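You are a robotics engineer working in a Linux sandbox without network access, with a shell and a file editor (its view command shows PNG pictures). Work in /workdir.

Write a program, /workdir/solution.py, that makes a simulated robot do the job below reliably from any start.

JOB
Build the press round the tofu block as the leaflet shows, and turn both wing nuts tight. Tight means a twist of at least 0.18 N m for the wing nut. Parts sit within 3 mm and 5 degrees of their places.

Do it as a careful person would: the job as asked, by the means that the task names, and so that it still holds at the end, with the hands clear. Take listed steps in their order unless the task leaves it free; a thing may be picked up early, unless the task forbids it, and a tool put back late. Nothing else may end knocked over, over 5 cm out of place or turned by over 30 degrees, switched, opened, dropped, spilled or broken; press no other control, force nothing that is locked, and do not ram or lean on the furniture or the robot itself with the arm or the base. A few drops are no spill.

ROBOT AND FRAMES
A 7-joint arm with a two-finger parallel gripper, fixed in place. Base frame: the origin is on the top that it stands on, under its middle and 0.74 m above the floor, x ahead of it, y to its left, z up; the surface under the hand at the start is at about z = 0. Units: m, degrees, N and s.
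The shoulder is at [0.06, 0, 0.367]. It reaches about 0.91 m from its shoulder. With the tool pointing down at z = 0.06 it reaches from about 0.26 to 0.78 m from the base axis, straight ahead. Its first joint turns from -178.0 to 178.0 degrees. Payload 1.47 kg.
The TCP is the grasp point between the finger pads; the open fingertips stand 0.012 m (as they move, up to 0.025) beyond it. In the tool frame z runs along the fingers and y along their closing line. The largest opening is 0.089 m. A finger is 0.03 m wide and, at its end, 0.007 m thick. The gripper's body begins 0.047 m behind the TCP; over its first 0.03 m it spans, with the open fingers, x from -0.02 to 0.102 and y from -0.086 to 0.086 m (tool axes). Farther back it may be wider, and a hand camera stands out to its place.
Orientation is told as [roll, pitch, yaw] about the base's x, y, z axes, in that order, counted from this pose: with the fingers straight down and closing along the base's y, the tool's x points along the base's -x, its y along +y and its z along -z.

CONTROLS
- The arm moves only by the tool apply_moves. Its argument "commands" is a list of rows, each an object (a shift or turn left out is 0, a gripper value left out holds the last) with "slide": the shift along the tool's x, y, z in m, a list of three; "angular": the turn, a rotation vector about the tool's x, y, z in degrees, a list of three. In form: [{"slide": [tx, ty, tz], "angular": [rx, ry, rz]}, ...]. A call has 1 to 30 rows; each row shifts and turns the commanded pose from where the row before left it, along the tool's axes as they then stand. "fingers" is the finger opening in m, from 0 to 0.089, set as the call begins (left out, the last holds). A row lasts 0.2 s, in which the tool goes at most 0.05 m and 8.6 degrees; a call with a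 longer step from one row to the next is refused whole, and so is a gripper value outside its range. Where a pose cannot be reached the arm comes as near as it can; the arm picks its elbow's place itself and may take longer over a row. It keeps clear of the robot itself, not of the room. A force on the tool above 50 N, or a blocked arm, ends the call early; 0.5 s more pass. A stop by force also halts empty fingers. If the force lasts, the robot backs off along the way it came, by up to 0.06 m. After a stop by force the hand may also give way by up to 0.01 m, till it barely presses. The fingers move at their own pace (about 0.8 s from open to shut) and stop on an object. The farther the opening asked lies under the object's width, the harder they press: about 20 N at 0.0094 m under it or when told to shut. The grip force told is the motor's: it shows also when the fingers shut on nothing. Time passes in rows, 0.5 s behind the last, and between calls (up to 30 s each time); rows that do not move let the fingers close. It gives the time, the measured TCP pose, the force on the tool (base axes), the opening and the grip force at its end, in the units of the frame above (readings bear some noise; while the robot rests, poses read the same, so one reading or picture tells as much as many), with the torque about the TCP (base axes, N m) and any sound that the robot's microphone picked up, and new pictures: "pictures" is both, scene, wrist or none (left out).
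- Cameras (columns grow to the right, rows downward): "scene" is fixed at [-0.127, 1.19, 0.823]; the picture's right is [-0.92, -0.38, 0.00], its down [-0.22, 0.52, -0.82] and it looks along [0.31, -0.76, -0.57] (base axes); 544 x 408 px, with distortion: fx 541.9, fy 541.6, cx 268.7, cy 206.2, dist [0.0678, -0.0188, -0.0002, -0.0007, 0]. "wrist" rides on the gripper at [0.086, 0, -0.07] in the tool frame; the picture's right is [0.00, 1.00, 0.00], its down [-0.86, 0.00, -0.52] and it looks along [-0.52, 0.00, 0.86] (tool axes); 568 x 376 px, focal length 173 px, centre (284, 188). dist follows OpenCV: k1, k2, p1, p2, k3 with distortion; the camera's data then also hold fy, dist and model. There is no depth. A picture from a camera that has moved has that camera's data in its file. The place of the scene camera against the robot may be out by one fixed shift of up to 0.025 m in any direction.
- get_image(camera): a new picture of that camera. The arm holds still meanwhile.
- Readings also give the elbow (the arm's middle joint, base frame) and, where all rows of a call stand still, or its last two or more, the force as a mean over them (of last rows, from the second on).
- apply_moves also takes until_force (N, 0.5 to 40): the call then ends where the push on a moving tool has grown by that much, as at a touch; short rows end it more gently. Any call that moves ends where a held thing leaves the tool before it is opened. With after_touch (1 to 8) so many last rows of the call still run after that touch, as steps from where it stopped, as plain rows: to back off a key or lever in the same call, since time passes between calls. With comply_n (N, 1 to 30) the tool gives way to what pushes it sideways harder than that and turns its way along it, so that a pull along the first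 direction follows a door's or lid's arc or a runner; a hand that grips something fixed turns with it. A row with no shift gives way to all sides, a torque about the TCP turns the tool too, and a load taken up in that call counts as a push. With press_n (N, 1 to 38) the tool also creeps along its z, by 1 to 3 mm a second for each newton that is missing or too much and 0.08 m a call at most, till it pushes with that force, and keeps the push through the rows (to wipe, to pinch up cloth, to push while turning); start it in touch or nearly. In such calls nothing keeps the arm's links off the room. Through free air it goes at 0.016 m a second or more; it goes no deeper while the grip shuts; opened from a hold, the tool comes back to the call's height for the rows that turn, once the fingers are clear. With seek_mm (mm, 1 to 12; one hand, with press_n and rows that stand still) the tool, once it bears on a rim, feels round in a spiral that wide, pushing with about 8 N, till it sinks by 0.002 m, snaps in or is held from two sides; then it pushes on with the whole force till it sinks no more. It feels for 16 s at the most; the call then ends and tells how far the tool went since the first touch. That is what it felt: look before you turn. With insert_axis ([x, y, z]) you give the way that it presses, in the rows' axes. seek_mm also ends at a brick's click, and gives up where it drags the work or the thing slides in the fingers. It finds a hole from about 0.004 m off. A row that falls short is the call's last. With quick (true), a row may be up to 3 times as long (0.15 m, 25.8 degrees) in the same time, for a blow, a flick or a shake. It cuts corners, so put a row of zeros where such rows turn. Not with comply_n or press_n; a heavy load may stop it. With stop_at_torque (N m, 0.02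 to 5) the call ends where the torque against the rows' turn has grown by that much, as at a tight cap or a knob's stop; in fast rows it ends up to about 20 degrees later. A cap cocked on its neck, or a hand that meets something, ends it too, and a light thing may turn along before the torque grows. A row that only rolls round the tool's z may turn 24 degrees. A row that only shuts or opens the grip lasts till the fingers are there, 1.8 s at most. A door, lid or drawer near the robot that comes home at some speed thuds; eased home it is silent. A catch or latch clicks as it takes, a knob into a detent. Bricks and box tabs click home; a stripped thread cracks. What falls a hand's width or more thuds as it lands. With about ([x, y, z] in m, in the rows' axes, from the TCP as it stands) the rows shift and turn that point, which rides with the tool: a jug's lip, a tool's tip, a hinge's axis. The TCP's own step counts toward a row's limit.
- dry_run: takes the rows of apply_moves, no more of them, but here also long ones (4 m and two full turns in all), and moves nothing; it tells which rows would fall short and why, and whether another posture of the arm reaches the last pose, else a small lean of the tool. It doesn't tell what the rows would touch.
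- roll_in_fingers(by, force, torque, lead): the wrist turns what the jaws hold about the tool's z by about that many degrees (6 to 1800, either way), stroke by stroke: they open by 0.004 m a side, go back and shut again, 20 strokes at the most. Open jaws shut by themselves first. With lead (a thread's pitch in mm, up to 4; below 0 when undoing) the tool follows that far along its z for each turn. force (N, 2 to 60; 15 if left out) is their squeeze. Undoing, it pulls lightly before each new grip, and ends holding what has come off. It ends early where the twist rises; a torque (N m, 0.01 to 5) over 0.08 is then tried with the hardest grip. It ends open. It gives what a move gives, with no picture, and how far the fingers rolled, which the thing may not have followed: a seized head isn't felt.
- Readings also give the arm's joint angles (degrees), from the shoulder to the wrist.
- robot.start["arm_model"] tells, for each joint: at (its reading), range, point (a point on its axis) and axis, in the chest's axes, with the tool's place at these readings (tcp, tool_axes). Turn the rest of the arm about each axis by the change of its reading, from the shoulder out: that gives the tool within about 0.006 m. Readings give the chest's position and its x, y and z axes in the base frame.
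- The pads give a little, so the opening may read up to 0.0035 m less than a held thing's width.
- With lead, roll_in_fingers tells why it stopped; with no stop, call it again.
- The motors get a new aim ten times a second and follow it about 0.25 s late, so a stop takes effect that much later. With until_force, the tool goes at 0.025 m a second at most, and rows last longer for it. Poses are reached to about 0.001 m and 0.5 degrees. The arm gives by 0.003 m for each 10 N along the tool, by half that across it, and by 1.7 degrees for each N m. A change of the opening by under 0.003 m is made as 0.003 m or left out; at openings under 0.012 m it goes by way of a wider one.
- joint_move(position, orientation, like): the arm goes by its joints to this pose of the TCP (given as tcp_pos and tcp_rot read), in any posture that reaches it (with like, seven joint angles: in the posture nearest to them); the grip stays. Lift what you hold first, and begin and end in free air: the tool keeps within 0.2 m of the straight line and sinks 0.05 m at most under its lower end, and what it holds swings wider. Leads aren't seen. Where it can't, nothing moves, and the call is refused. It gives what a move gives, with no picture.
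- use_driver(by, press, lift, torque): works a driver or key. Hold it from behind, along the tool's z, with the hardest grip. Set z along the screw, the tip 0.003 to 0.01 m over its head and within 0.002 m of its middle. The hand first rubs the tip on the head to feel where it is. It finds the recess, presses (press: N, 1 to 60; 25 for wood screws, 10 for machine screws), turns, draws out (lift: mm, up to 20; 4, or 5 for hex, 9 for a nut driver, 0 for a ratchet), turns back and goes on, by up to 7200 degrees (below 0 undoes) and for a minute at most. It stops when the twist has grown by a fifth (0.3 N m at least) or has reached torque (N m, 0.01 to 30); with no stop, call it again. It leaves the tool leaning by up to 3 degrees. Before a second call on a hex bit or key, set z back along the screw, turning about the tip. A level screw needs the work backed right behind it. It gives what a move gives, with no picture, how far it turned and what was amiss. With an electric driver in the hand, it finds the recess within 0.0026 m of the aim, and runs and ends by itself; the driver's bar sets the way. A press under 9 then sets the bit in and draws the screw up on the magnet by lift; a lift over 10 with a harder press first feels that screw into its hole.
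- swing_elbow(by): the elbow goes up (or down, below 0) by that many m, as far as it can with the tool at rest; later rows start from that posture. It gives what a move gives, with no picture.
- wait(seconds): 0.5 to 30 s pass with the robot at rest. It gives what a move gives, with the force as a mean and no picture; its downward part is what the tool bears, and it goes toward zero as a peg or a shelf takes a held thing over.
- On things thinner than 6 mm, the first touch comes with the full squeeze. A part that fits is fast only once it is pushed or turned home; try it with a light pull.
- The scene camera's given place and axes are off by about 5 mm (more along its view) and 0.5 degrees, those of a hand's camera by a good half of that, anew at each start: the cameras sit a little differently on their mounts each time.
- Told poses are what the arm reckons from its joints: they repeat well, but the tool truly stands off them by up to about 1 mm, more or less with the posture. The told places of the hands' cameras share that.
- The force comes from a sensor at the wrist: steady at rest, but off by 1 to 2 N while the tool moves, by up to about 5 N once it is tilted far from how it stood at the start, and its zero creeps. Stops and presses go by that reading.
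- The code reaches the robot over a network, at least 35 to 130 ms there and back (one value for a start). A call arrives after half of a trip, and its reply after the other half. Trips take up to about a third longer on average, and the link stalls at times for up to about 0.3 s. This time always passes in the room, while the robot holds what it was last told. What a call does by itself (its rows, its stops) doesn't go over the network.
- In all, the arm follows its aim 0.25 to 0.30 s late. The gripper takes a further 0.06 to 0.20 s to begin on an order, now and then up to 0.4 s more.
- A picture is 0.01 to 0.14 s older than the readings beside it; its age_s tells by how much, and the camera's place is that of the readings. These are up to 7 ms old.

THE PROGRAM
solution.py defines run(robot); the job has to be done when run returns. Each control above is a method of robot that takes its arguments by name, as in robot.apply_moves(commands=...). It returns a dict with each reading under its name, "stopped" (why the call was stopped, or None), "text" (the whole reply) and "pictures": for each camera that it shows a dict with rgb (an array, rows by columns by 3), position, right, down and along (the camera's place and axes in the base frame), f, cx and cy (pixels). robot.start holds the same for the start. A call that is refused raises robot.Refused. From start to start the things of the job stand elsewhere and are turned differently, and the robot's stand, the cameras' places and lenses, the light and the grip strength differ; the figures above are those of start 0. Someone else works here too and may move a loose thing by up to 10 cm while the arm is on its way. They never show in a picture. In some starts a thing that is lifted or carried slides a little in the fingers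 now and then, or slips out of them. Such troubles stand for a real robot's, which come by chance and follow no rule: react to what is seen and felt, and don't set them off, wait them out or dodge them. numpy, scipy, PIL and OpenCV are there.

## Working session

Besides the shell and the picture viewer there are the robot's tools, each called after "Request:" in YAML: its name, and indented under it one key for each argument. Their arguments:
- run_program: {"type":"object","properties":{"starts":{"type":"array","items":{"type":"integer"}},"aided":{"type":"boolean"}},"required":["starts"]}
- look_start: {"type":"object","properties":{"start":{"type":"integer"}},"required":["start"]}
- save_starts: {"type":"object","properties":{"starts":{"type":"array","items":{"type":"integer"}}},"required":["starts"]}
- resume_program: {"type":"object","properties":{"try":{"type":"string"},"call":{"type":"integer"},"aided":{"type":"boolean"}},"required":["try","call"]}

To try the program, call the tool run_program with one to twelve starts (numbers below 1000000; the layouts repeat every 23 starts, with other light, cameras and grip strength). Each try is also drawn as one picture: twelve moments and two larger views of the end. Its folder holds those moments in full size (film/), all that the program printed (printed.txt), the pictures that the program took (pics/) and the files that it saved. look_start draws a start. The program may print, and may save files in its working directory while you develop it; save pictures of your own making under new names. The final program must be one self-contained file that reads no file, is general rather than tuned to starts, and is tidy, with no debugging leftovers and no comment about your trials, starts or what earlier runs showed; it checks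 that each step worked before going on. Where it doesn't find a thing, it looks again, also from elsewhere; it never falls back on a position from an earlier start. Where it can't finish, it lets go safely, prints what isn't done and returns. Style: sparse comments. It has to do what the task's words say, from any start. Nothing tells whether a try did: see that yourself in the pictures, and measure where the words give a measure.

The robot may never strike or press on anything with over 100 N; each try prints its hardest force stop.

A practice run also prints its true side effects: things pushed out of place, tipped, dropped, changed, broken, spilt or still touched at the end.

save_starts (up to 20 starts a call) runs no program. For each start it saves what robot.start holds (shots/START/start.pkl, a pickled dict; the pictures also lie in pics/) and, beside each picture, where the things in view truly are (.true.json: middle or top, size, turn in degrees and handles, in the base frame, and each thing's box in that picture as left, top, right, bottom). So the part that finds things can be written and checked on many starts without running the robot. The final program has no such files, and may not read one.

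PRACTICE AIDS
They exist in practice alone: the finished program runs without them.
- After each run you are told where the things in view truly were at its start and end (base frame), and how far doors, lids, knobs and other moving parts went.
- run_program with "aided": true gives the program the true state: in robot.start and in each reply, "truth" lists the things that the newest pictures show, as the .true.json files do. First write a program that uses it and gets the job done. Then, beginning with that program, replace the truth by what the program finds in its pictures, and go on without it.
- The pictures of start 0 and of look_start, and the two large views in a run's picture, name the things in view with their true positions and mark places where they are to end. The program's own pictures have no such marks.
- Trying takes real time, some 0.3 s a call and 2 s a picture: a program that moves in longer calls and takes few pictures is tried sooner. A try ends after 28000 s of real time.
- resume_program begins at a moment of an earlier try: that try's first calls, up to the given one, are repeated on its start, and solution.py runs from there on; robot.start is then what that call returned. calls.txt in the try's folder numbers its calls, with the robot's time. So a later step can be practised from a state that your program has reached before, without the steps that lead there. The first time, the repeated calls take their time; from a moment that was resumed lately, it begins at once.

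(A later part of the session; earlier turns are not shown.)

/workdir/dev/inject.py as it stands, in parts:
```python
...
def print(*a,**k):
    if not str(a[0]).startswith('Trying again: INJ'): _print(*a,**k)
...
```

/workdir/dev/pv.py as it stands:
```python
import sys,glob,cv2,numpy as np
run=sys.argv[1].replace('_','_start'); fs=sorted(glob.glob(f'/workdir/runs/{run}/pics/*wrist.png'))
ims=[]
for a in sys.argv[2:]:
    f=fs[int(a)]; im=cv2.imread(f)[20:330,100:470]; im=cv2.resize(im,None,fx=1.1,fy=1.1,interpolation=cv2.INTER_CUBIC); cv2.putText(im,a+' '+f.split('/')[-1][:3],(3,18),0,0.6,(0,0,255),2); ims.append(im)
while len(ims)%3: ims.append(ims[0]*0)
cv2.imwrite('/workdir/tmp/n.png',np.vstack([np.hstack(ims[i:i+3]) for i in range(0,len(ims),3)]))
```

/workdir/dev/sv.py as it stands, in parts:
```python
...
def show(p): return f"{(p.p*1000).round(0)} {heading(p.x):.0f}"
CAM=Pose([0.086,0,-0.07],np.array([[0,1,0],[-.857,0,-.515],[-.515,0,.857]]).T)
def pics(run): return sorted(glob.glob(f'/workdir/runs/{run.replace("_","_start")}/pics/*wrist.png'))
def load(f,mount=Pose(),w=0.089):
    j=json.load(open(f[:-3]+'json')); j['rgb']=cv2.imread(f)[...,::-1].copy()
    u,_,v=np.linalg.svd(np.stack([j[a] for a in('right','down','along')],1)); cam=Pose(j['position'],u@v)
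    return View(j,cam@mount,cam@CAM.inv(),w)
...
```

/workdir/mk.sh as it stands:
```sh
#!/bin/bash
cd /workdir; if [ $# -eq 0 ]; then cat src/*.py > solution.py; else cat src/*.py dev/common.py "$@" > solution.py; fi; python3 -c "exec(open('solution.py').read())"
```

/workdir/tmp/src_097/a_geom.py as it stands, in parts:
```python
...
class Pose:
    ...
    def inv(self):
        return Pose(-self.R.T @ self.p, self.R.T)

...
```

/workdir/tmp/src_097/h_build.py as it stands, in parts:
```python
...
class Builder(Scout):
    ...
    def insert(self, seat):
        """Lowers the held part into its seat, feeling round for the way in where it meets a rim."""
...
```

View /workdir/tmp/n.png

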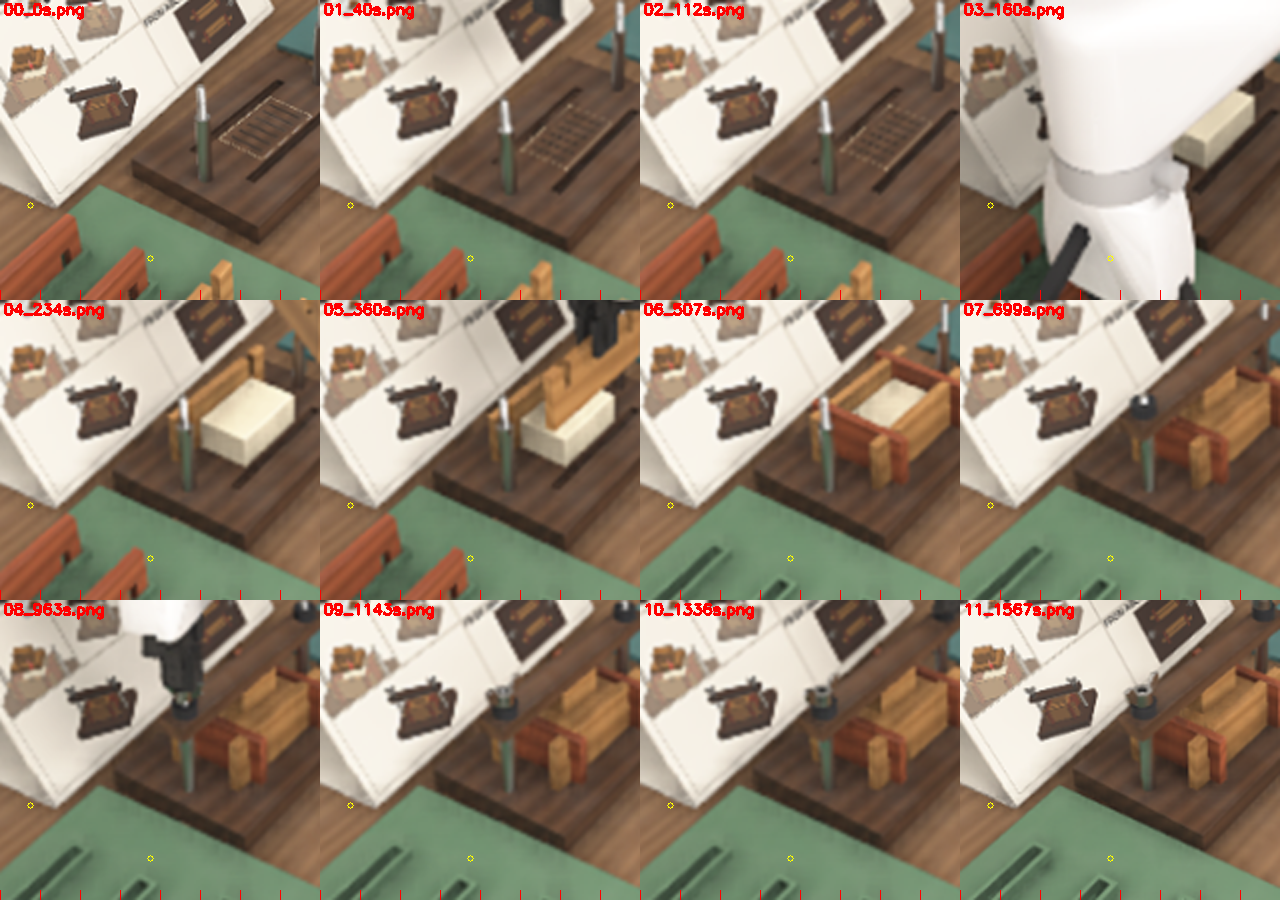

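```bash
cd /workdir && cat src/d_arm.py && cat src/g_eyes.py
```

```text
# ---------------------------------------------------------------- the arm

SHOULDER = np.array([0.06, 0.0, 0.367])
UPPER_ARM, FOREARM, WRIST = (0.293, 0.0525), (0.3425, 0.0775), (0.2468, 0.076)  # length and offset
TOOL_DOWN = np.diag([-1.0, 1.0, -1.0])
WIDE_OPEN = 0.089


class Failed(Exception):
    """A step didn't work."""


class Lost(Failed):
    """A part isn't where it was thought to be."""


def pointing_down(p, camera_side):
    """The tool at p, fingers down, with its camera toward the given heading."""
    return Pose(p, turn(Z, camera_side + 180) @ TOOL_DOWN)


def around_shoulder(azimuth, radius, z):
    return SHOULDER * [1, 1, 0] + turn(Z, azimuth) @ [radius, 0, z]


def reach_of(p):
    return np.linalg.norm((p - SHOULDER)[:2])


def outward(p):
    return unit((p - SHOULDER) * [1, 1, 0])


def dot(a, b):
    return (a * b).sum(-1, keepdims=True)


def tool_at(joints):
    links = [0 * X, 0 * X, 0 * X, (UPPER_ARM[1], 0, UPPER_ARM[0]), (-FOREARM[1], 0, FOREARM[0]), 0 * X,
             (-WRIST[1], 0, WRIST[0])]
    pose = Pose(SHOULDER)
    for link, axis, angle in zip(links, itertools.cycle((Z, Y)), joints):
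        pose = pose @ Pose(link, turn(axis, angle))
    return pose @ Pose(R=turn(Z, 180))


def postures(tool):
    """The elbow-up joint angles that reach a tool pose, and each one's loads: 0 at ease, 1 at a limit."""
    def angle(a, b, axis):
        return np.arctan2(dot(np.cross(a, b), axis), dot(a, b))

    def link_axis(link, length, offset):
        return unit(link * length + np.cross(elbow_axis, link) * offset)

    roll, branch = (column.reshape(-1, 1) for column in np.meshgrid(np.radians(np.arange(-168, 169, 2)), SIGNS))
    offset, hinge = tool.x * np.cos(roll) - tool.y * np.sin(roll), -tool.y * np.cos(roll) - tool.x * np.sin(roll)
    wrist = tool.p - SHOULDER - WRIST[0] * tool.z - WRIST[1] * offset
    upper, fore, span = np.hypot(*UPPER_ARM), np.hypot(*FOREARM), np.sqrt(dot(wrist, wrist))

    # The elbow lies on a circle round the line to the wrist, where the forearm is square to the wrist's hinge.
    line, along_line = wrist / span, (upper ** 2 - fore ** 2 + span ** 2) / (2 * span)
    radius, across = np.sqrt(np.abs(upper ** 2 - along_line ** 2)), unit(hinge - line * dot(hinge, line))
    slant = np.arctan2(radius, span - along_line) + np.arctan2(FOREARM[1], FOREARM[0])
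    aside = dot(hinge, line) / np.maximum(dot(hinge, across), 1e-9) / np.tan(slant)
    spoke = across * aside + np.cross(line, across) * branch * np.sqrt(np.abs(1 - aside ** 2))
    elbow = line * along_line + spoke * radius

    elbow_axis = unit(np.cross(elbow, wrist))
    upper_axis, fore_axis = link_axis(elbow, UPPER_ARM[0], -UPPER_ARM[1]), link_axis(wrist - elbow, *FOREARM)
    side = unit(np.cross(Z, upper_axis))
    side *= np.where(dot(side, elbow_axis) < 0, -1, 1)
    joints = np.degrees(np.hstack([angle(Y, side, Z), angle(Z, upper_axis, side), angle(side, elbow_axis, upper_axis),
                                   angle(upper_axis, fore_axis, elbow_axis) % (2 * np.pi),
                                   angle(elbow_axis, hinge, fore_axis), angle(fore_axis, tool.z, hinge), roll]))
    swung, flipped = np.abs(elbow_axis[:, 2:]), joints[:, 5:6] < 10
    loads = np.hstack([(joints - [0, 0, 0, 104.5, 0, 42, 0]) / [172, 112, 120, 64, 170, 125, 170],
                       0.95 * flipped, np.sqrt(swung / 0.7)])
    loads[:, 3:4] += 0.25 * swung * ~flipped  # The robot draws a swung elbow back up, which folds it further.
    elbow_up = dot(elbow_axis, np.cross(Z, wrist))[:, 0] > 0
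    usable = elbow_up & (np.abs(np.hstack([aside, along_line / upper, loads[:, :7]])) < 1).all(1)
    return joints[usable], np.abs(loads[usable])


def posture(tool, roll=0):
    """The easiest joint angles for a tool that is to roll by an angle either way, and their greatest load."""
    joints, loads = postures(tool)
    if not len(joints):
        return None, np.inf
    loads[:, 6] += roll / 170
    easiest = (loads ** 8).sum(1).argmin()
    return joints[easiest], loads[easiest].max()


def posture_for(path, now, inertia):
    """The joint angles from which the tool can best go along a path. inertia favours those near the present ones."""
    costs, after = np.zeros(1), None
    for tool in path[::-1]:
        joints, loads = postures(tool)
        if not len(joints):
            raise Failed("a pose is out of reach")
        onward = 0 if after is None else (costs + cdist(joints, after, "sqeuclidean") / 150).min(1)
        costs, after = onward + (loads ** 8).sum(1) + loads[:, 2] ** 2 + loads[:, -1] ** 4, joints
    change = inertia * (((after - now) / 180) ** 2).sum(1) + 0.5 * (after[:, 5] * now[5] < 0)
    return after[np.argmin(costs / len(path) + change)]


def joint_routes(start, goal):
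    """Ways between two postures, as lists of postures: the straight one, then ones that draw the arm in."""
    def drawn_in(share, shoulder):
        q = start + (goal - start) * share
        plumb = np.degrees(np.arctan(np.tan(np.radians(30 - shoulder)) * np.cos(np.radians(q[4]))))
        return np.array([q[0], shoulder, q[2], 150, q[4], plumb, q[6]])

    stations = [(0.5,), (0, 1), (0, 0.5, 1), (0, 0.25, 0.5, 0.75, 1)]
    return [[start, goal]] + [[start, *(drawn_in(share, shoulder) for share in shares), goal]
                              for shares in stations for shoulder in (-10, -22, -35)]


def between(a, b, share):
    return Pose(a.p + (b.p - a.p) * share, a.R @ cv2.Rodrigues(cv2.Rodrigues(a.R.T @ b.R)[0] * share)[0])


def steps(a, b, stride=0.045, twist=8.0):
    n = int(max(a.distance(b) / stride, a.angle(b) / twist)) + 1
    return [between(a, b, (i + 1) / n) for i in range(n)]


class Arm:
    """The robot's controls in the base frame. aim is the commanded pose, pose the measured one."""

    def __init__(self, robot):
        self.robot = robot
        self._read(robot.start)
        self.aim = self.pose

    def _read(self, reply):
        turned = Rotation.from_euler("xyz", reply["tcp_rot"], degrees=True).as_matrix()
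        self.pose = Pose(reply["tcp_pos"], turned @ TOOL_DOWN)
        self.joints, self.opening = np.array(reply["joint angles"]), reply["gripper_width"]
        self.force, self.torque = np.array(reply["ft_force"]), np.array(reply["ft_torque"])
        self.squeeze, self.stopped = reply["gripper_force"], reply["stopped"]

    def _rows(self, path):
        """The rows for a path, rounded as the robot does it, and the pose at which they end."""
        rows, end = [], self.aim
        for pose in path:
            move = end.inv() @ pose
            slide, angular = move.p.round(4), Rotation.from_matrix(move.R).as_rotvec(degrees=True).round(1)
            rows.append({"slide": slide.tolist(), "angular": angular.tolist()})
            end = end @ Pose(slide, turn(angular, np.linalg.norm(angular)))
        return rows, end

    def follow(self, path, **options):
        """Runs through the poses, one row each. Tells whether the tool got to the last."""
        for part in (path[i:i + 30] for i in range(0, len(path), 30)):
            rows, end = self._rows(part)
            try:
                self._read(self.robot.apply_moves(commands=rows, **options))
            except self.robot.Refused as reason:
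                raise Failed(f"the robot refused a move ({reason})") from reason
            if self.stopped or self.pose.distance(end) > 5 * MM or self.pose.angle(end) > 3:
                passed = [self.pose]
                if "row's line" in str(self.stopped):
                    passed = [p for a, b in zip([self.aim] + part, part) for p in steps(a, b, 0.2 * MM, 0.2)]
                self.aim = min(passed, key=lambda p: p.distance(self.pose) + MM * p.angle(self.pose))
                return False
            self.aim = end
        return True

    def line(self, goal, stride=0.045, **options):
        return self.follow(steps(self.aim, goal, stride), **options)

    def move(self, goal, stride=0.045, **options):
        if not self.line(goal, stride, **options):
            raise Failed(f"the hand didn't get there ({self.stopped or 'out of reach'})")

    def shift(self, by, stride=0.045, **options):
        return self.line(self.aim.shifted(by), stride, **options)

    def rest(self, rows=2, **options):
        return self.follow([self.aim] * rows, **options)

    def press_down(self, force, **options):
        self.rest(press_n=force, insert_axis=(-self.aim.R[2]).tolist(), **options)
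        self.aim = self.pose

    def grip(self, opening):
        self.rest(1, fingers=float(np.clip(opening, 0, WIDE_OPEN)))

    def swing_to(self, joints, splits=3):
        """Goes straight to a posture by the joints, in shorter legs where the robot refuses a long one.

        Tells whether the robot found a way."""
        goal = tool_at(joints)
        angles = Rotation.from_matrix(goal.R @ TOOL_DOWN).as_euler("xyz", degrees=True)
        try:
            self._read(self.robot.joint_move(position=goal.p.tolist(), orientation=angles.tolist(),
                                             like=joints.tolist()))
        except self.robot.Refused:
            return splits > 0 and all(self.swing_to(q, splits - 1) for q in ((self.joints + joints) / 2, joints))
        self.aim = goal
        if self.stopped or self.pose.distance(goal) > 5 * MM:
            self.aim = self.pose
            raise Failed(f"the arm stopped on its way ({self.stopped})")
        return True


# ---------------------------------------------------------------- getting about and looking

LOW, HIGH = 0.1, 0.185  # travelling heights: over the loose parts, and over the studs too
SEARCHES = (80, 0.6), (30, 0.5), (130, 0.4)  # rounds: the side to look from, and how sure a sighting has to be
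SELF_MARGIN = 0.05  # how far the robot keeps the hand from its stand when it moves by the joints


class Scout:
    """Moves the hand through free air, and keeps the model of the bench up to date from its camera."""

    def __init__(self, robot):
        self.robot, self.arm, self.bench = robot, Arm(robot), None
        self.mount, self.colour_cast = Pose(), 0  # the camera's errors
        self.trail, self.agenda = [], []  # where parts were lost, and the looks still to be taken for them

    def room(self):
        return Room(self.bench or Bench(Pose(-X)))

    def look(self):
        picture = self.robot.get_image(camera="wrist")["pictures"]["wrist"]
        u, _, v = np.linalg.svd(np.stack([picture[axis] for axis in ("right", "down", "along")], 1))
        view = View(picture, Pose(picture["position"], u @ v) @ self.mount, self.arm.pose, self.arm.opening)
        view.colours -= self.colour_cast
        return view

    def hand(self):
        return np.vstack([finger_skin(round(self.arm.opening / MM)), HOUSING])[::3]

    def outline(self):
        """Points all over the hand and its load, in the tool's frame."""
        return self.hand()

    def aloft(self, tool, level=HIGH):
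        above = overhead(tool, level - (self.outline() @ tool.R[2]).min())
        return above.shifted(outward(above.p) * max(0, SELF_MARGIN - ROBOT_STAND.distance(above(self.hand())).min()))

    def rise(self, level=HIGH):
        arm = self.arm
        for sidestep in 0, 0, 4 * MM:
            top = self.aloft(arm.aim, level)
            if arm.aim.p[2] > top.p[2] - 5 * MM:
                return
            start = arm.aim.shifted(sidestep * outward(top.p))
            clear = start.at_height(max(start.p[2], top.p[2] - (level - LOW)))
            if arm.follow(steps(start, clear, 0.02) + steps(clear, self.aloft(start, level), 0.02)):
                return
        raise Failed(f"the hand can't be lifted ({arm.stopped})")

    def risk(self, route):
        """How near a way by the joints takes the hand to things, or how far astray; 0 where it is safe."""
        room, outline = self.room(), self.outline()
        tools = [tool_at(q) for a, b in zip(route, route[1:])
                 for q in np.linspace(a, b, int(np.abs(b - a).max() / 2) + 6)]
        ends, gaps = (tools[0], tools[-1]), [room.gap(tool(outline)) for tool in tools]
        tight = min(gaps[0], gaps[-1]) - min(gaps)
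        wide = max(min(tool.p[2] - 0.33, reach_of(tool.p) - 0.5) for tool in tools)
        low = min(tool.p[2] for tool in ends) - 0.015 - min(tool.p[2] for tool in tools)
        tipped = max(tool.z[2] for tool in tools) - max(tool.z[2] for tool in ends) - 0.4
        return 10 * tight + max(wide, 0) + max(low, 0) + max(tipped, 0)

    def travel(self, goal, *then, inertia=0.3, level=HIGH):
        """Goes to a pose over the top of everything, in a posture that also suits the poses that come next."""
        arm, above = self.arm, self.aloft(goal, level)
        self.rise(level)
        stations = [above, goal, *then]
        path = [above] + [tool for a, b in zip(stations, stations[1:]) for tool in steps(a, b, 0.06, 50)]
        joints = posture_for(path, arm.joints, inertia)
        safe = not self.risk([arm.joints, joints])
        cramped = min(self.room().gap(tool(self.outline())) for tool in (arm.aim, above)) < 8 * MM
        if level < HIGH and (cramped or not safe):
            return self.travel(goal, *then, inertia=inertia)
        detours = (sorted(joint_routes(arm.joints, joints), key=self.risk)[rank][1:] for rank in range(3))
        if not (safe and arm.swing_to(joints) or any(all(map(arm.swing_to, detour)) for detour in detours)):
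            raise Failed("the arm finds no way there")
        if goal.distance(above) > MM:
            arm.move(goal, 0.025)

    def look_at(self, spot, side, height=0.25, aside=0):
        """A view from above a spot, or from beside it, with the camera turned by about side degrees from outward."""
        room, outline, azimuth = self.room(), self.outline(), np.clip(heading(spot - SHOULDER), -125, 90)
        radii, yaws, options = np.arange(0.22, 0.67, 0.04), side + np.arange(-60, 61, 30), []
        for radius, yaw, offset in itertools.product(radii, yaws, {-aside, aside}):
            camera = around_shoulder(azimuth, radius, height)
            tool = pointing_down(camera + turn(Z, azimuth + yaw) @ [-0.05, offset, 0], azimuth + yaw)
            astray = abs(radius - reach_of(spot)) * 20 + abs(yaw - side) / 90
            cramped = room.gap(tool(outline)) < 0.01
            options.append((room.cost(tool, WIDE_OPEN) + astray + 10 * cramped, tool))
        self.travel(min(options, key=first)[1])
        return self.look()

    def sweep(self, side):
        """Views of the whole table, from an arc round the robot."""
        self.rise()
        self.arm.grip(WIDE_OPEN)
        azimuths, views = range(90, -121, -35), []
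        for azimuth in azimuths if heading(self.arm.aim.p - SHOULDER) > -15 else azimuths[::-1]:
            self.travel(pointing_down(around_shoulder(azimuth, 0.36, 0.32), azimuth + side) @ Pose(R=turn(Y, 12)))
            views.append(self.look())
        return views

    def study_base(self, guess, from_afar):
        """Looks at the base from several sides, which also tells how the camera sits on its mount."""
        azimuth, views = heading(guess.p - SHOULDER), []
        across = azimuth + (heading(guess.y) - azimuth + 90) % 180 - 90
        for side in sorted([azimuth - 100, azimuth + 100], key=lambda s: -abs(s - across)) + [across]:
            self.travel(pointing_down(guess.p + 0.19 * Z, side))
            views.append(self.look())
        base, mount, score = calibrate(*rough_calibration(views), from_afar + views)
        if score > 0.5:
            self.arm.move(self.arm.aim.at_height(0.19).shifted(base.p - guess.p), fingers=0.04)
            self.arm.move(self.arm.aim.at_height(0.11), 0.02)
            base, self.mount, _ = calibrate(base, mount, from_afar + views + [self.look()])
            self.bench = Bench(base)

    def survey(self):
        views = []
        for side in 70, -70:
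            views += self.sweep(side)
            for _, guess in itertools.islice(apart([s for view in views for s in base_sightings(view)], 0.05), 2):
                self.study_base(guess, views_of(guess.p, views, 3, 0.1))
                if self.bench:
                    for view in views:
                        view.camera = view.camera @ self.mount
                    return self.survey_boards(views)
        raise Failed("the base of the press wasn't found")

    def balance_colours(self, views):
        cast = self.bench.colour_cast(views)
        self.colour_cast = self.colour_cast + cast
        for view in views:
            view.colours -= cast

    def survey_boards(self, views):
        self.balance_colours(views)
        self.bench.find_surroundings(views)
        self.balance_colours(views)
        self.rise()
        self.arm.grip(WIDE_OPEN)
        for kind, pose in self.bench.boards:
            aside = 0.07 * unit(np.cross(Z, pose.p - SHOULDER))
            views += [self.look_at(pose.p + sign * aside, sign * 70) for sign in SIGNS]
            if kind is RACK:
                self.bench.read_rack(pose, views)
        self.bench.take_stock(views, 0.5)
        self.bench.follow_leads(0.4)

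    def track_base(self, view, hidden_by=()):
        starts = [self.bench.base.pose @ Pose(8 * MM * way) for way in (0 * X, X, -X, Y, -Y)]
        return self.bench.fit_press(starts, [view], hidden_by)

    def search_base(self, load=()):
        """Finds the press anew, looking past what the hand holds. From straight above the bar would hide it."""
        bench, base, aside = self.bench, self.bench.base.pose, 0.15 * any(kind is BAR for kind, _ in load)
        for sides in (-80, 80), (-30, 30, 120):
            views = [self.look_at(base.p, side, 0.28, aside) for side in sides]
            guesses = list(itertools.islice(apart(press_sightings(base, bench.riders(), views), 5 * MM, 2), 5))
            for view in views:
                view.clear &= ~view.covered([(kind, view.tool @ pose) for kind, pose in load])
            if bench.fit_press([base, *map(second, guesses)], views) > SURE:
                return
        raise Failed("the base can't be made out")

    def recognise(self, thing, views):
        """Brings a loose part's pose up to date."""
        kind, bench, others = thing.kind, self.bench, self.bench.things(thing)
        found = [bench.settle(kind, thing.pose, views, others)]
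        if kind is NUT:
            found += bench.candidates(kind, kind.rests, views, bench.on_floor(thing.pose.p[None]), 0.02, thing)
        if max(found, key=first)[0] < 0.5:
            found += bench.rummage(kind, views, thing.pose.p, 0.02, thing)
        score, pose = max(found, key=first)
        if score < SURE or not bench.still_there(kind, pose, views[-1], others):
            raise Lost(f"the {kind.name} isn't where it was")
        thing.pose = nearest_twin(kind, pose, thing.pose)
        return score

    def look_round(self, spot, side):
        """Checks the loose parts near a spot, and looks there for those that are missing."""
        bench, views = self.bench, [self.look_at(spot, side - 160), self.look_at(spot, side)]
        for thing in [thing for thing in bench.loose if np.linalg.norm((thing.pose.p - spot)[:2]) < 0.15]:
            score, pose = bench.settle(*thing, views, bench.things(thing))
            if score > 0.4:
                thing.pose = pose
            else:
                bench.loose.remove(thing)
        for kind in filter(bench.missing, SEATS):
            bench.leads[kind] += bench.rummage(kind, views, spot, 0.16)
            if kind is bench.parts_left()[0] and bench.near_press(spot):
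                seated = [bench.fit_in_seat(kind, seat, views) for seat in bench.free_seats(kind)]
                bench.leads[kind] += [(score + 0.1, pose) for score, pose in seated if score > 0.4]

    def plan_search(self):
        """Starts afresh: where parts were lost, then the press and the boards, then the whole table (None)."""
        bench = self.bench
        places = [(0, Pose(p).at_height(0)) for p in self.trail + [t.pose.p for t in [bench.base] + bench.boards]]
        spots = [pose.p for _, pose in apart(places, 0.07)]
        self.agenda = [(spot, side, sure) for side, sure in SEARCHES for spot in [None, *spots]][1:] + [(None, 0, SURE)]
        bench.leads = {kind: [] for kind in SEATS}

    def find(self, kind):
        """The loose parts of a kind. Those that are missing are searched for."""
        bench = self.bench
        while self.agenda:
            spot, side, sure = self.agenda[0]
            bench.follow_leads(sure)
            if not bench.missing(kind) or (spot is None and any(thing.kind is kind for thing in bench.loose)):
                break
            self.agenda.pop(0)
            with contextlib.suppress(Failed):
                if spot is None:
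                    views = self.sweep(side - 100) + [self.look_at(pose.p, side) for _, pose in bench.boards]
                    bench.take_stock(views, sure)
                else:
                    self.look_round(spot, side)
        for _ in range(2):
            bench.follow_leads(0.45)
            parts = [thing for thing in bench.loose if thing.kind is kind]
            if parts:
                return parts
            bench.phantoms.clear()
        raise Failed(f"the {kind.name} wasn't found")
```

```bash
cd /workdir && cat dev/sv.py dev/rsu.py dev/t75.py; grep -n "BACKDROP" src/*.py; awk 'NF>4' runs/098_start243/calls.txt | grep -v "touch" | cut -c1-200 | head -40
```

```text
"survey replay from the saved pictures of a run"
import sys,glob,json,os
os.environ['OMP_NUM_THREADS']=os.environ['OPENBLAS_NUM_THREADS']='1'
exec(''.join(open(f).read() for f in sorted(glob.glob('/workdir/src/*.py'))))
np.set_printoptions(suppress=True,linewidth=200,precision=3)
cv2.setNumThreads(1)
def show(p): return f"{(p.p*1000).round(0)} {heading(p.x):.0f}"
CAM=Pose([0.086,0,-0.07],np.array([[0,1,0],[-.857,0,-.515],[-.515,0,.857]]).T)
def pics(run): return sorted(glob.glob(f'/workdir/runs/{run.replace("_","_start")}/pics/*wrist.png'))
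def load(f,mount=Pose(),w=0.089):
    j=json.load(open(f[:-3]+'json')); j['rgb']=cv2.imread(f)[...,::-1].copy()
    u,_,v=np.linalg.svd(np.stack([j[a] for a in('right','down','along')],1)); cam=Pose(j['position'],u@v)
    return View(j,cam@mount,cam@CAM.inv(),w)
def calibrated(run):
    c=f'/workdir/tmp/cal_{run}.npy'; fs=pics(run)
    if not os.path.exists(c):
        V=[load(f) for f in fs[1:11]]+[load(fs[11],w=0.04)]
        guess=next(apart([s for v in V[:7] for s in base_sightings(v)],0.05))[1]; far=views_of(guess.p,V[:7],3,0.1)
        base,mount,score=calibrate(*rough_calibration(V[7:10]),far+V[7:10]); base,mount,_=calibrate(base,mount,far+V[7:])
        np.save(c,np.vstack([base.p,base.R,mount.p,mount.R]))
    a=np.load(c); base,mount=Pose(a[0],a[1:4]),Pose(a[4],a[5:])
    return base,mount,[load(f,mount) for f in fs[1:8]]
def draw(views,things,out='/workdir/tmp/n.png',cols=3,scale=0.8):
    ims=[]
    for v in views:
        im=v.rgb[...,::-1].copy()
        for k,p in things:
            P=p(k.points); P=P[v.camera.inv()(P)[:,2]>0]
            for x,y in v.project(P).round().astype(int): cv2.circle(im,(int(np.clip(x,-99,999)),int(np.clip(y,-99,999))),1,(255,0,255),-1)
        ims.append(cv2.resize(im,None,fx=scale,fy=scale,interpolation=cv2.INTER_AREA))
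    while len(ims)%cols: ims.append(ims[0]*0)
    cv2.imwrite(out,np.vstack([np.hstack(ims[i:i+cols]) for i in range(0,len(ims),cols)]))
"rsu.py run call x y yaw: traced resume of an untraced run, with all seated but the nut with the greater y"
from sv import *
run=sys.argv[1]; base,mount,V=calibrated(run)
s=Scout.__new__(Scout); s.bench=b=Bench(base); s.colour_cast=0; s.balance_colours(V); b.find_surroundings(V); s.balance_colours(V)
x,y,yaw=map(float,sys.argv[3:6]); base=Pose([x,y,0],turn(Z,yaw))
KN={id(v):k for k,v in list(globals().items()) if isinstance(v,Solid)}; pp=lambda p:(p.p.tolist(),p.R.tolist()); L=lambda ts:[(KN[id(k)],pp(p)) for k,p in ts]
seated=[(k,base@t) for k in SEATS for t in SEATS[k] if k is not NUT or (base@t).p[1]<y]
d=dict(base=pp(base),boards=L(b.boards),fixtures=L(b.fixtures),loose=[],seated=L(seated),mount=pp(mount),cast=np.float64(s.colour_cast).tolist(),held=None,seat=[])
open('/workdir/tmp/rs_.py','w').write(f"\n_D={d!r}\n_N0[0]={sys.argv[2]}\ndef _sv(s):\n    _restore(s,dict(_D,aim=_pp(s.arm.pose))); s.trail=[np.array([.32,-.69,0])]; s.rise(); s.arm.grip(WIDE_OPEN)\nBuilder.survey=_sv\ndef _stop(s,seat): raise SystemError('reached line_up')\nBuilder.line_up=_stop\n")
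os.system('/workdir/mk.sh dev/trace.py tmp/rs_.py')
from sv import *
base,mount,V=calibrated('094_237'); fs=pics('094_237')
s=Scout.__new__(Scout); s.bench=b=Bench(base); s.colour_cast=0; s.balance_colours(V); b.find_surroundings(V); s.balance_colours(V)
for k in SEATS:
    for seat in SEATS[k]:
        if k is not NUT or (base@seat).p[1]<-0.2: b.seated.append(Thing(k,base@seat))
def ld(i):
    v=load(fs[i],mount,0.035); v.colours-=s.colour_cast; return v
if __name__=='__main__':
  ims=[]
  for i in 86,91,101,122,146:
    W=[ld(i-1),ld(i)]; spot=b.on_floor(W[-1].tool.p[None]+W[-1].tool.z*0.03)
    r=sorted(b.candidates(NUT,NUT.rests,W,spot,0.03),key=first)[::-1]; sc,p=r[0]
    th=Thing(NUT,p); b.loose=[th]; c,g=Planner(b,th).first_move(p); t=p@g.tool
    print(i,f'{sc:.2f}',show(p),'z',p.z.round(2),'x',p.x.round(2),'| plan',round(c,1),type(g).__name__,round(g.cost,1),'w',round(g.width*1000),show(t),t.z.round(2),'| was',show(W[-1].tool),W[-1].tool.z.round(2))
    b.loose=[]; v=W[-1]; im=cv2.resize(v.rgb[...,::-1],None,fx=2,fy=2,interpolation=cv2.INTER_CUBIC)
    for x,y in (v.project(p(NUT.points[NUT.edges_seen_from(p.inv()(v.camera.p))]))*2+.5).round().astype(int): cv2.circle(im,(x,y),1,(255,0,255),-1)
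    ims.append(im[260:520,440:700])
  cv2.imwrite('/workdir/tmp/n.png',np.hstack(ims))
src/b_parts.py:87:BACKDROP = Solid([np.vstack([box(224, 102, (0,)), box(224, (80, 102), (269,))]), box(1500, (85, 400), (0, 1500))],
src/e_bench.py:82:        self.fixtures += [Thing(BACKDROP, pose) for _, pose in apart(fits, np.inf)]
src/e_bench.py:105:            return clearance(pose(kind.surface[::5]), [t for t in others if t.kind not in (BACKDROP, ROBOT_STAND)])
src/f_plan.py:25:        self.slopes = [thing for thing in bench.fixtures if thing.kind is BACKDROP]
src/f_plan.py:27:            for piece in [] if kind is BACKDROP else [kind.corners] if kind is NUT else kind.pieces:
```

```bash
cd /workdir && grep -n "def way_out" -A5 src/*.py; sed -n 80,110p src/b_parts.py; python3 - <<'E'
import sys; sys.path.insert(0,'dev')
from sv import *
for run,rng in (('098_243',range(28,60)),('097_256',range(95,130))):
    fs=pics(run)
    print(run)
    for i in rng:
        j=json.load(open(fs[i][:-3]+'json')); u,_,v=np.linalg.svd(np.stack([j[a] for a in('right','down','along')],1)); t=Pose(j['position'],u@v)@CAM.inv()
        print(i,fs[i].split('/')[-1][:3],show(t),t.z.round(1),end=' | ')
    print()
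E
python3 dev/sheet.py 098_243 28 63
```

```text
src/c_fit.py:197:def way_out(tool):
src/c_fit.py-198-    """The steepest direction in which the pads slide off a part."""
src/c_fit.py-199-    return unit(Z - tool.y * tool.y[2])
src/c_fit.py-200-
src/c_fit.py-201-
src/c_fit.py-202-def fit_in_hand(kind, pose, view):
RACK, BOARD = (Kind("board", [box(159.5, 159.5, (0, 10))], colour, (0.08, 0.08, 0.6), [(UPRIGHT, 90)], spacing=8)
               for colour in [(-0.14, 0.195, 4.95), (-0.2, 0.045, 4.87)])
REVERSIBLE = TOFU, BAR, COLLAR
RACK_SLOTS = list(zip([LONG_SIDE, LONG_SIDE, SHORT_SIDE, SHORT_SIDE], [(20, y, 10) for y in (-115, -40, 35, 110)]))
HOLDERS = Solid([box(kind.high[0] / MM + 5, 10, (0, 12)) + np.array(at) * MM for kind, at in RACK_SLOTS], spacing=0.1)
LEAFLET = Kind("leaflet", [np.vstack([box(210, 97, (0,)), box(210, (85, 97), (265,))])],
               (0.04, 0.06, 5.55), (0.1, 0.1, 0.25), [(UPRIGHT, 360)], spacing=10)
BACKDROP = Solid([np.vstack([box(224, 102, (0,)), box(224, (80, 102), (269,))]), box(1500, (85, 400), (0, 1500))],
                 spacing=1)  # the leaflet, with a margin, and the wall behind it
STUDS = Solid(BASE.pieces[1:], spacing=0.1)
ROBOT_STAND = Solid([box(141, (-134, 219), (75, 100)), box((-23, 143), 36, (100, 430)), box((-5, 125), 80, (100, 430)),
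                     box((-135, -75), (140, 200), (100, 900))], spacing=0.1)


def right_way_up(kind, pose):
    return pose @ Pose(R=UPSIDE_DOWN) if kind in REVERSIBLE and pose.z[2] < 0 else pose


def nearest_twin(kind, pose, like):
    return min((pose @ Pose(R=twin) for twin in kind.twins), key=like.angle)


def seat(x, y, z, yaw=0):
    return Pose(np.array([x, y, z]) * MM, turn(Z, yaw))


# The parts' places on the base, in the leaflet's order.
SEATS = {TOFU: [seat(0, 0, 46)],
         LONG_SIDE: [seat(0, s * GROOVE_Y, 51) for s in SIGNS],
         SHORT_SIDE: [seat(s * NOTCH_X, 0, 55, 90) for s in SIGNS],
         LID: [seat(0, 0, 84)],
098_243
28 123 [197. 592. 156.] 90 [ 0. -0. -1.] | 29 125 [198. 593. 109.] 91 [ 0. -0. -1.] | 30 131 [198. 593.  99.] 90 [ 0. -0. -1.] | 31 134 [295. 297. 173.] 93 [-0. -0. -1.] | 32 137 [296. 296. 108.] 93 [ 0. -0. -1.] | 33 145 [295. 296. 128.] 93 [ 0. -0. -1.] | 34 150 [348. 584. 153.] 91 [-0.   0.3 -0.9] | 35 152 [348. 584. 105.] 91 [-0.   0.3 -0.9] | 36 157 [348. 585.  94.] 91 [-0.   0.3 -0.9] | 37 163 [321. 351. 180.] 3 [ 0.3  0.  -0.9] | 38 166 [320. 351. 158.] 3 [ 0.3  0.  -0.9] | 39 175 [320. 350. 131.] 3 [ 0.3  0.  -0.9] | 40 180 [426. 585. 152.] -89 [-0.   0.3 -0.9] | 41 182 [425. 585. 105.] -89 [-0.   0.3 -0.9] | 42 187 [425. 586.  94.] -89 [-0.   0.3 -0.9] | 43 194 [358. 582. 250.] -21 [-0.  0. -1.] | 44 196 [442. 529. 250.] 139 [ 0. -0. -1.] | 45 200 [424. 585. 152.] 91 [-0.   0.3 -0.9] | 46 202 [423. 585. 105.] 91 [-0.   0.3 -0.9] | 47 207 [424. 585.  94.] 91 [-0.   0.3 -0.9] | 48 213 [344. 245. 181.] -177 [-0.3 -0.  -0.9] | 49 216 [344. 246. 160.] -177 [-0.3 -0.  -0.9] | 50 225 [344. 245. 134.] -177 [-0.3 -0.  -0.9] | 51 232 [ 229. -132.  134.] 172 [ 0. -0. -1.] | 52 234 [ 228. -131.   86.] 172 [ 0. -0. -1.] | 53 239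 [ 228. -131.   73.] 172 [ 0. -0. -1.] | 54 249 [331. 297. 159.] 93 [ 0.  0. -1.] | 55 252 [331. 297. 137.] 93 [ 0.  0. -1.] | 56 259 [331. 297. 146.] 93 [-0.  0. -1.] | 57 265 [442. -91. 110.] -67 [-0.  0. -1.] | 58 267 [442. -90.  61.] -67 [-0.  0. -1.] | 59 272 [442. -90.  53.] -67 [-0.  0. -1.] | 
097_256
95 444 [298. 417. 196.] 87 [-0. -0. -1.] | 96 447 [298. 416. 172.] 87 [-0. -0. -1.] | 97 454 [298. 417. 181.] 87 [-0. -0. -1.] | 98 460 [292. -34. 107.] -55 [-0.  0. -1.] | 99 462 [291. -33.  58.] -55 [-0.  0. -1.] | 100 467 [292. -33.  53.] -55 [-0.  0. -1.] | 101 479 [417. 118. 250.] -69 [-0.  0. -1.] | 102 481 [433.  21. 250.] 91 [-0. -0. -1.] | 103 485 [500.  92.  96.] -92 [-0.  0. -1.] | 104 487 [500.  92.  48.] -92 [-0.  0. -1.] | 105 494 [467.  87. 250.] -75 [-0.  0. -1.] | 106 496 [473. -10. 250.] 85 [-0.  0. -1.] | 107 501 [495.  39.  98.] -150 [ 0.2  0.1 -1. ] | 108 503 [496.  39.  50.] -150 [ 0.2  0.1 -1. ] | 109 510 [496.  38.  44.] -150 [ 0.2  0.1 -1. ] | 110 518 [458. 118. 250.] -70 [-0.  0. -1.] | 111 520 [473.  21. 250.] 90 [-0.  0. -1.] | 112 525 [498. 125. 250.] -70 [-0.  0. -1.] | 113 528 [487.  34. 250.] 59 [-0.  0. -1.] | 114 530 [387.  79. 250.] -75 [-0.  0. -1.] | 115 532 [394. -19. 249.] 85 [-0.  0. -1.] | 116 534 [342.   7. 250.] -118 [ 0.  0. -1.] | 117 536 [326. -86. 250.] 101 [ 0.  0. -1.] | 118 538 [240. 330. 250.] -26 [ 0. -0. -1.] | 119 540 [318. 270. 250.] 134 [-0. -0. -1.] | 120 543 [248. 627. 250.] -11 [-0. -0. -1.] | 121 545 [340. 590. 250.] 149 [ 0. -0. -1.] | 122 549 [498. 124. 250.] -70 [ 0.  0. -1.] | 123 552 [487.  35. 250.] 60 [-0. -0. -1.] | 124 555 [ 60. 361. 320.] 20 [ 0.2  0.1 -1. ] | 125 557 [267. 296. 320.] -15 [ 0.2 -0.1 -1. ] | 126 559 [399. 123. 320.] -50 [ 0.1 -0.2 -1. ] | 127 561 [409. -94. 320.] -85 [ 0.  -0.2 -1.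 ] | 128 563 [ 292. -276.  320.] -120 [-0.1 -0.2 -1. ] | 129 565 [  91. -359.  320.] -155 [-0.2 -0.1 -1. ] | 
114
```

View /workdir/tmp/n.png

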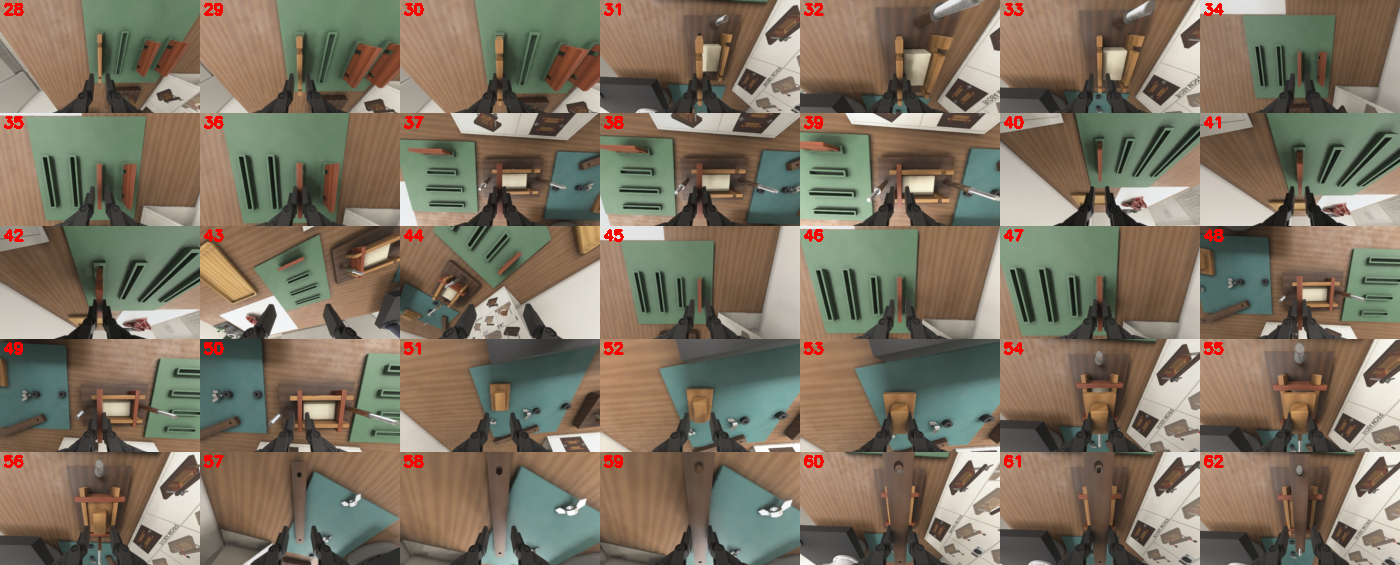

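```bash
cd /workdir && python3 - <<'E'
import sys; sys.path.insert(0,'dev')
from sv import *
for run,rng in (('098_243',range(63,100)),):
    fs=pics(run)
    print(run)
    for i in rng:
        j=json.load(open(fs[i][:-3]+'json')); u,_,v=np.linalg.svd(np.stack([j[a] for a in('right','down','along')],1)); t=Pose(j['position'],u@v)@CAM.inv()
        print(i,fs[i].split('/')[-1][:3],show(t),t.z.round(1),end=' | ')
    print()
E
sed -n 500,520p runs/097_start256/calls.txt | cut -c1-150; python3 dev/pv.py 097_256 100 101 104 108 109 112
```

```text
098_243
63 294 [298.  99. 106.] -119 [ 0. -0. -1.] | 64 296 [301. 105.  59.] -119 [ 0.  0. -1.] | 65 303 [301. 105.  52.] -119 [ 0.  0. -1.] | 66 314 [326. 389. 197.] 93 [-0. -0. -1.] | 67 317 [327. 389. 174.] 93 [-0. -0. -1.] | 68 324 [327. 389. 182.] 93 [ 0. -0. -1.] | 69 329 [302.   5. 106.] 90 [-0. -0. -1.] | 70 331 [300.   5.  58.] 90 [ 0. -0. -1.] | 71 338 [300.   5.  52.] 89 [-0. -0. -1.] | 72 348 [339. 193. 197.] -87 [-0.  0. -1.] | 73 351 [339. 193. 174.] -87 [-0.  0. -1.] | 74 358 [339. 193. 181.] -87 [-0.  0. -1.] | 75 363 [312. -42. 110.] -78 [ 0.  0. -1.] | 76 369 [342.   4. 249.] -118 [-0.  0. -1.] | 77 371 [326. -89. 249.] 101 [ 0. -0. -1.] | 78 375 [ 342. -185.  110.] -17 [ 0. -0. -1.] | 79 377 [ 341. -181.   66.] -25 [-0.  -0.1 -1. ] | 80 384 [ 340. -183.   52.] -26 [-0.  -0.1 -1. ] | 81 390 [ 387. -142.   82.] -108 [-0.3 -0.8 -0.5] | 82 400 [ 382. -152.  113.] 60 [-0. -0. -1.] | 83 402 [ 385. -147.   66.] 54 [-0. -0. -1.] | 84 407 [ 385. -147.   53.] 54 [-0. -0. -1.] | 85 410 [326. 393. 197.] 138 [-0. -0. -1.] | 86 414 [326. 396. 175.] 138 [-0. -0. -1.] | 87 510 [325. 396. 206.] 86 [ 0. -0. -1.] | 88 513 [308. -55. 113.] -79 [ 0.1  0.  -1. ] | 89 527 [342.   5. 250.] -118 [ 0. -0. -1.] | 90 529 [327. -88. 250.]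 101 [ 0.  0. -1.] | 91 532 [311. -48. 111.] -79 [-0.   0.1 -1. ] | 92 534 [310. -47.  64.] -78 [-0.   0.1 -1. ] | 93 541 [310. -42.  50.] -78 [-0.  0. -1.] | 94 551 [342.   5. 250.] -118 [ 0.  0. -1.] | 95 553 [327. -88. 250.] 101 [ 0.  0. -1.] | 96 556 [349. -25. 113.] 33 [-0.   0.1 -1. ] | 97 558 [350. -27.  67.] 34 [-0.1  0.1 -1. ] | 98 565 [349. -25.  52.] 34 [-0.1  0.1 -1. ] | 99 569 [ 381. -163.   81.] 78 [ 0.2  0.8 -0.5] | 
500 1157.4 s get_image
501 1159.0 s joint_move
502 1159.2 s get_image
503 1160.9 s joint_move
504 1161.0 s get_image
505 1162.3 s joint_move
506 1162.4 s get_image
507 1164.5 s joint_move
508 1168.6 s joint_move
509 1170.7 s joint_move
510 1170.8 s get_image
511 1174.3 s joint_move
512 1176.6 s joint_move
513 1176.7 s get_image
514 1181.1 s joint_move
515 1183.4 s joint_move
516 1183.5 s get_image
517 1187.2 s joint_move
518 1187.3 s get_image
519 1192.7 s joint_move
520 1192.8 s get_image
```

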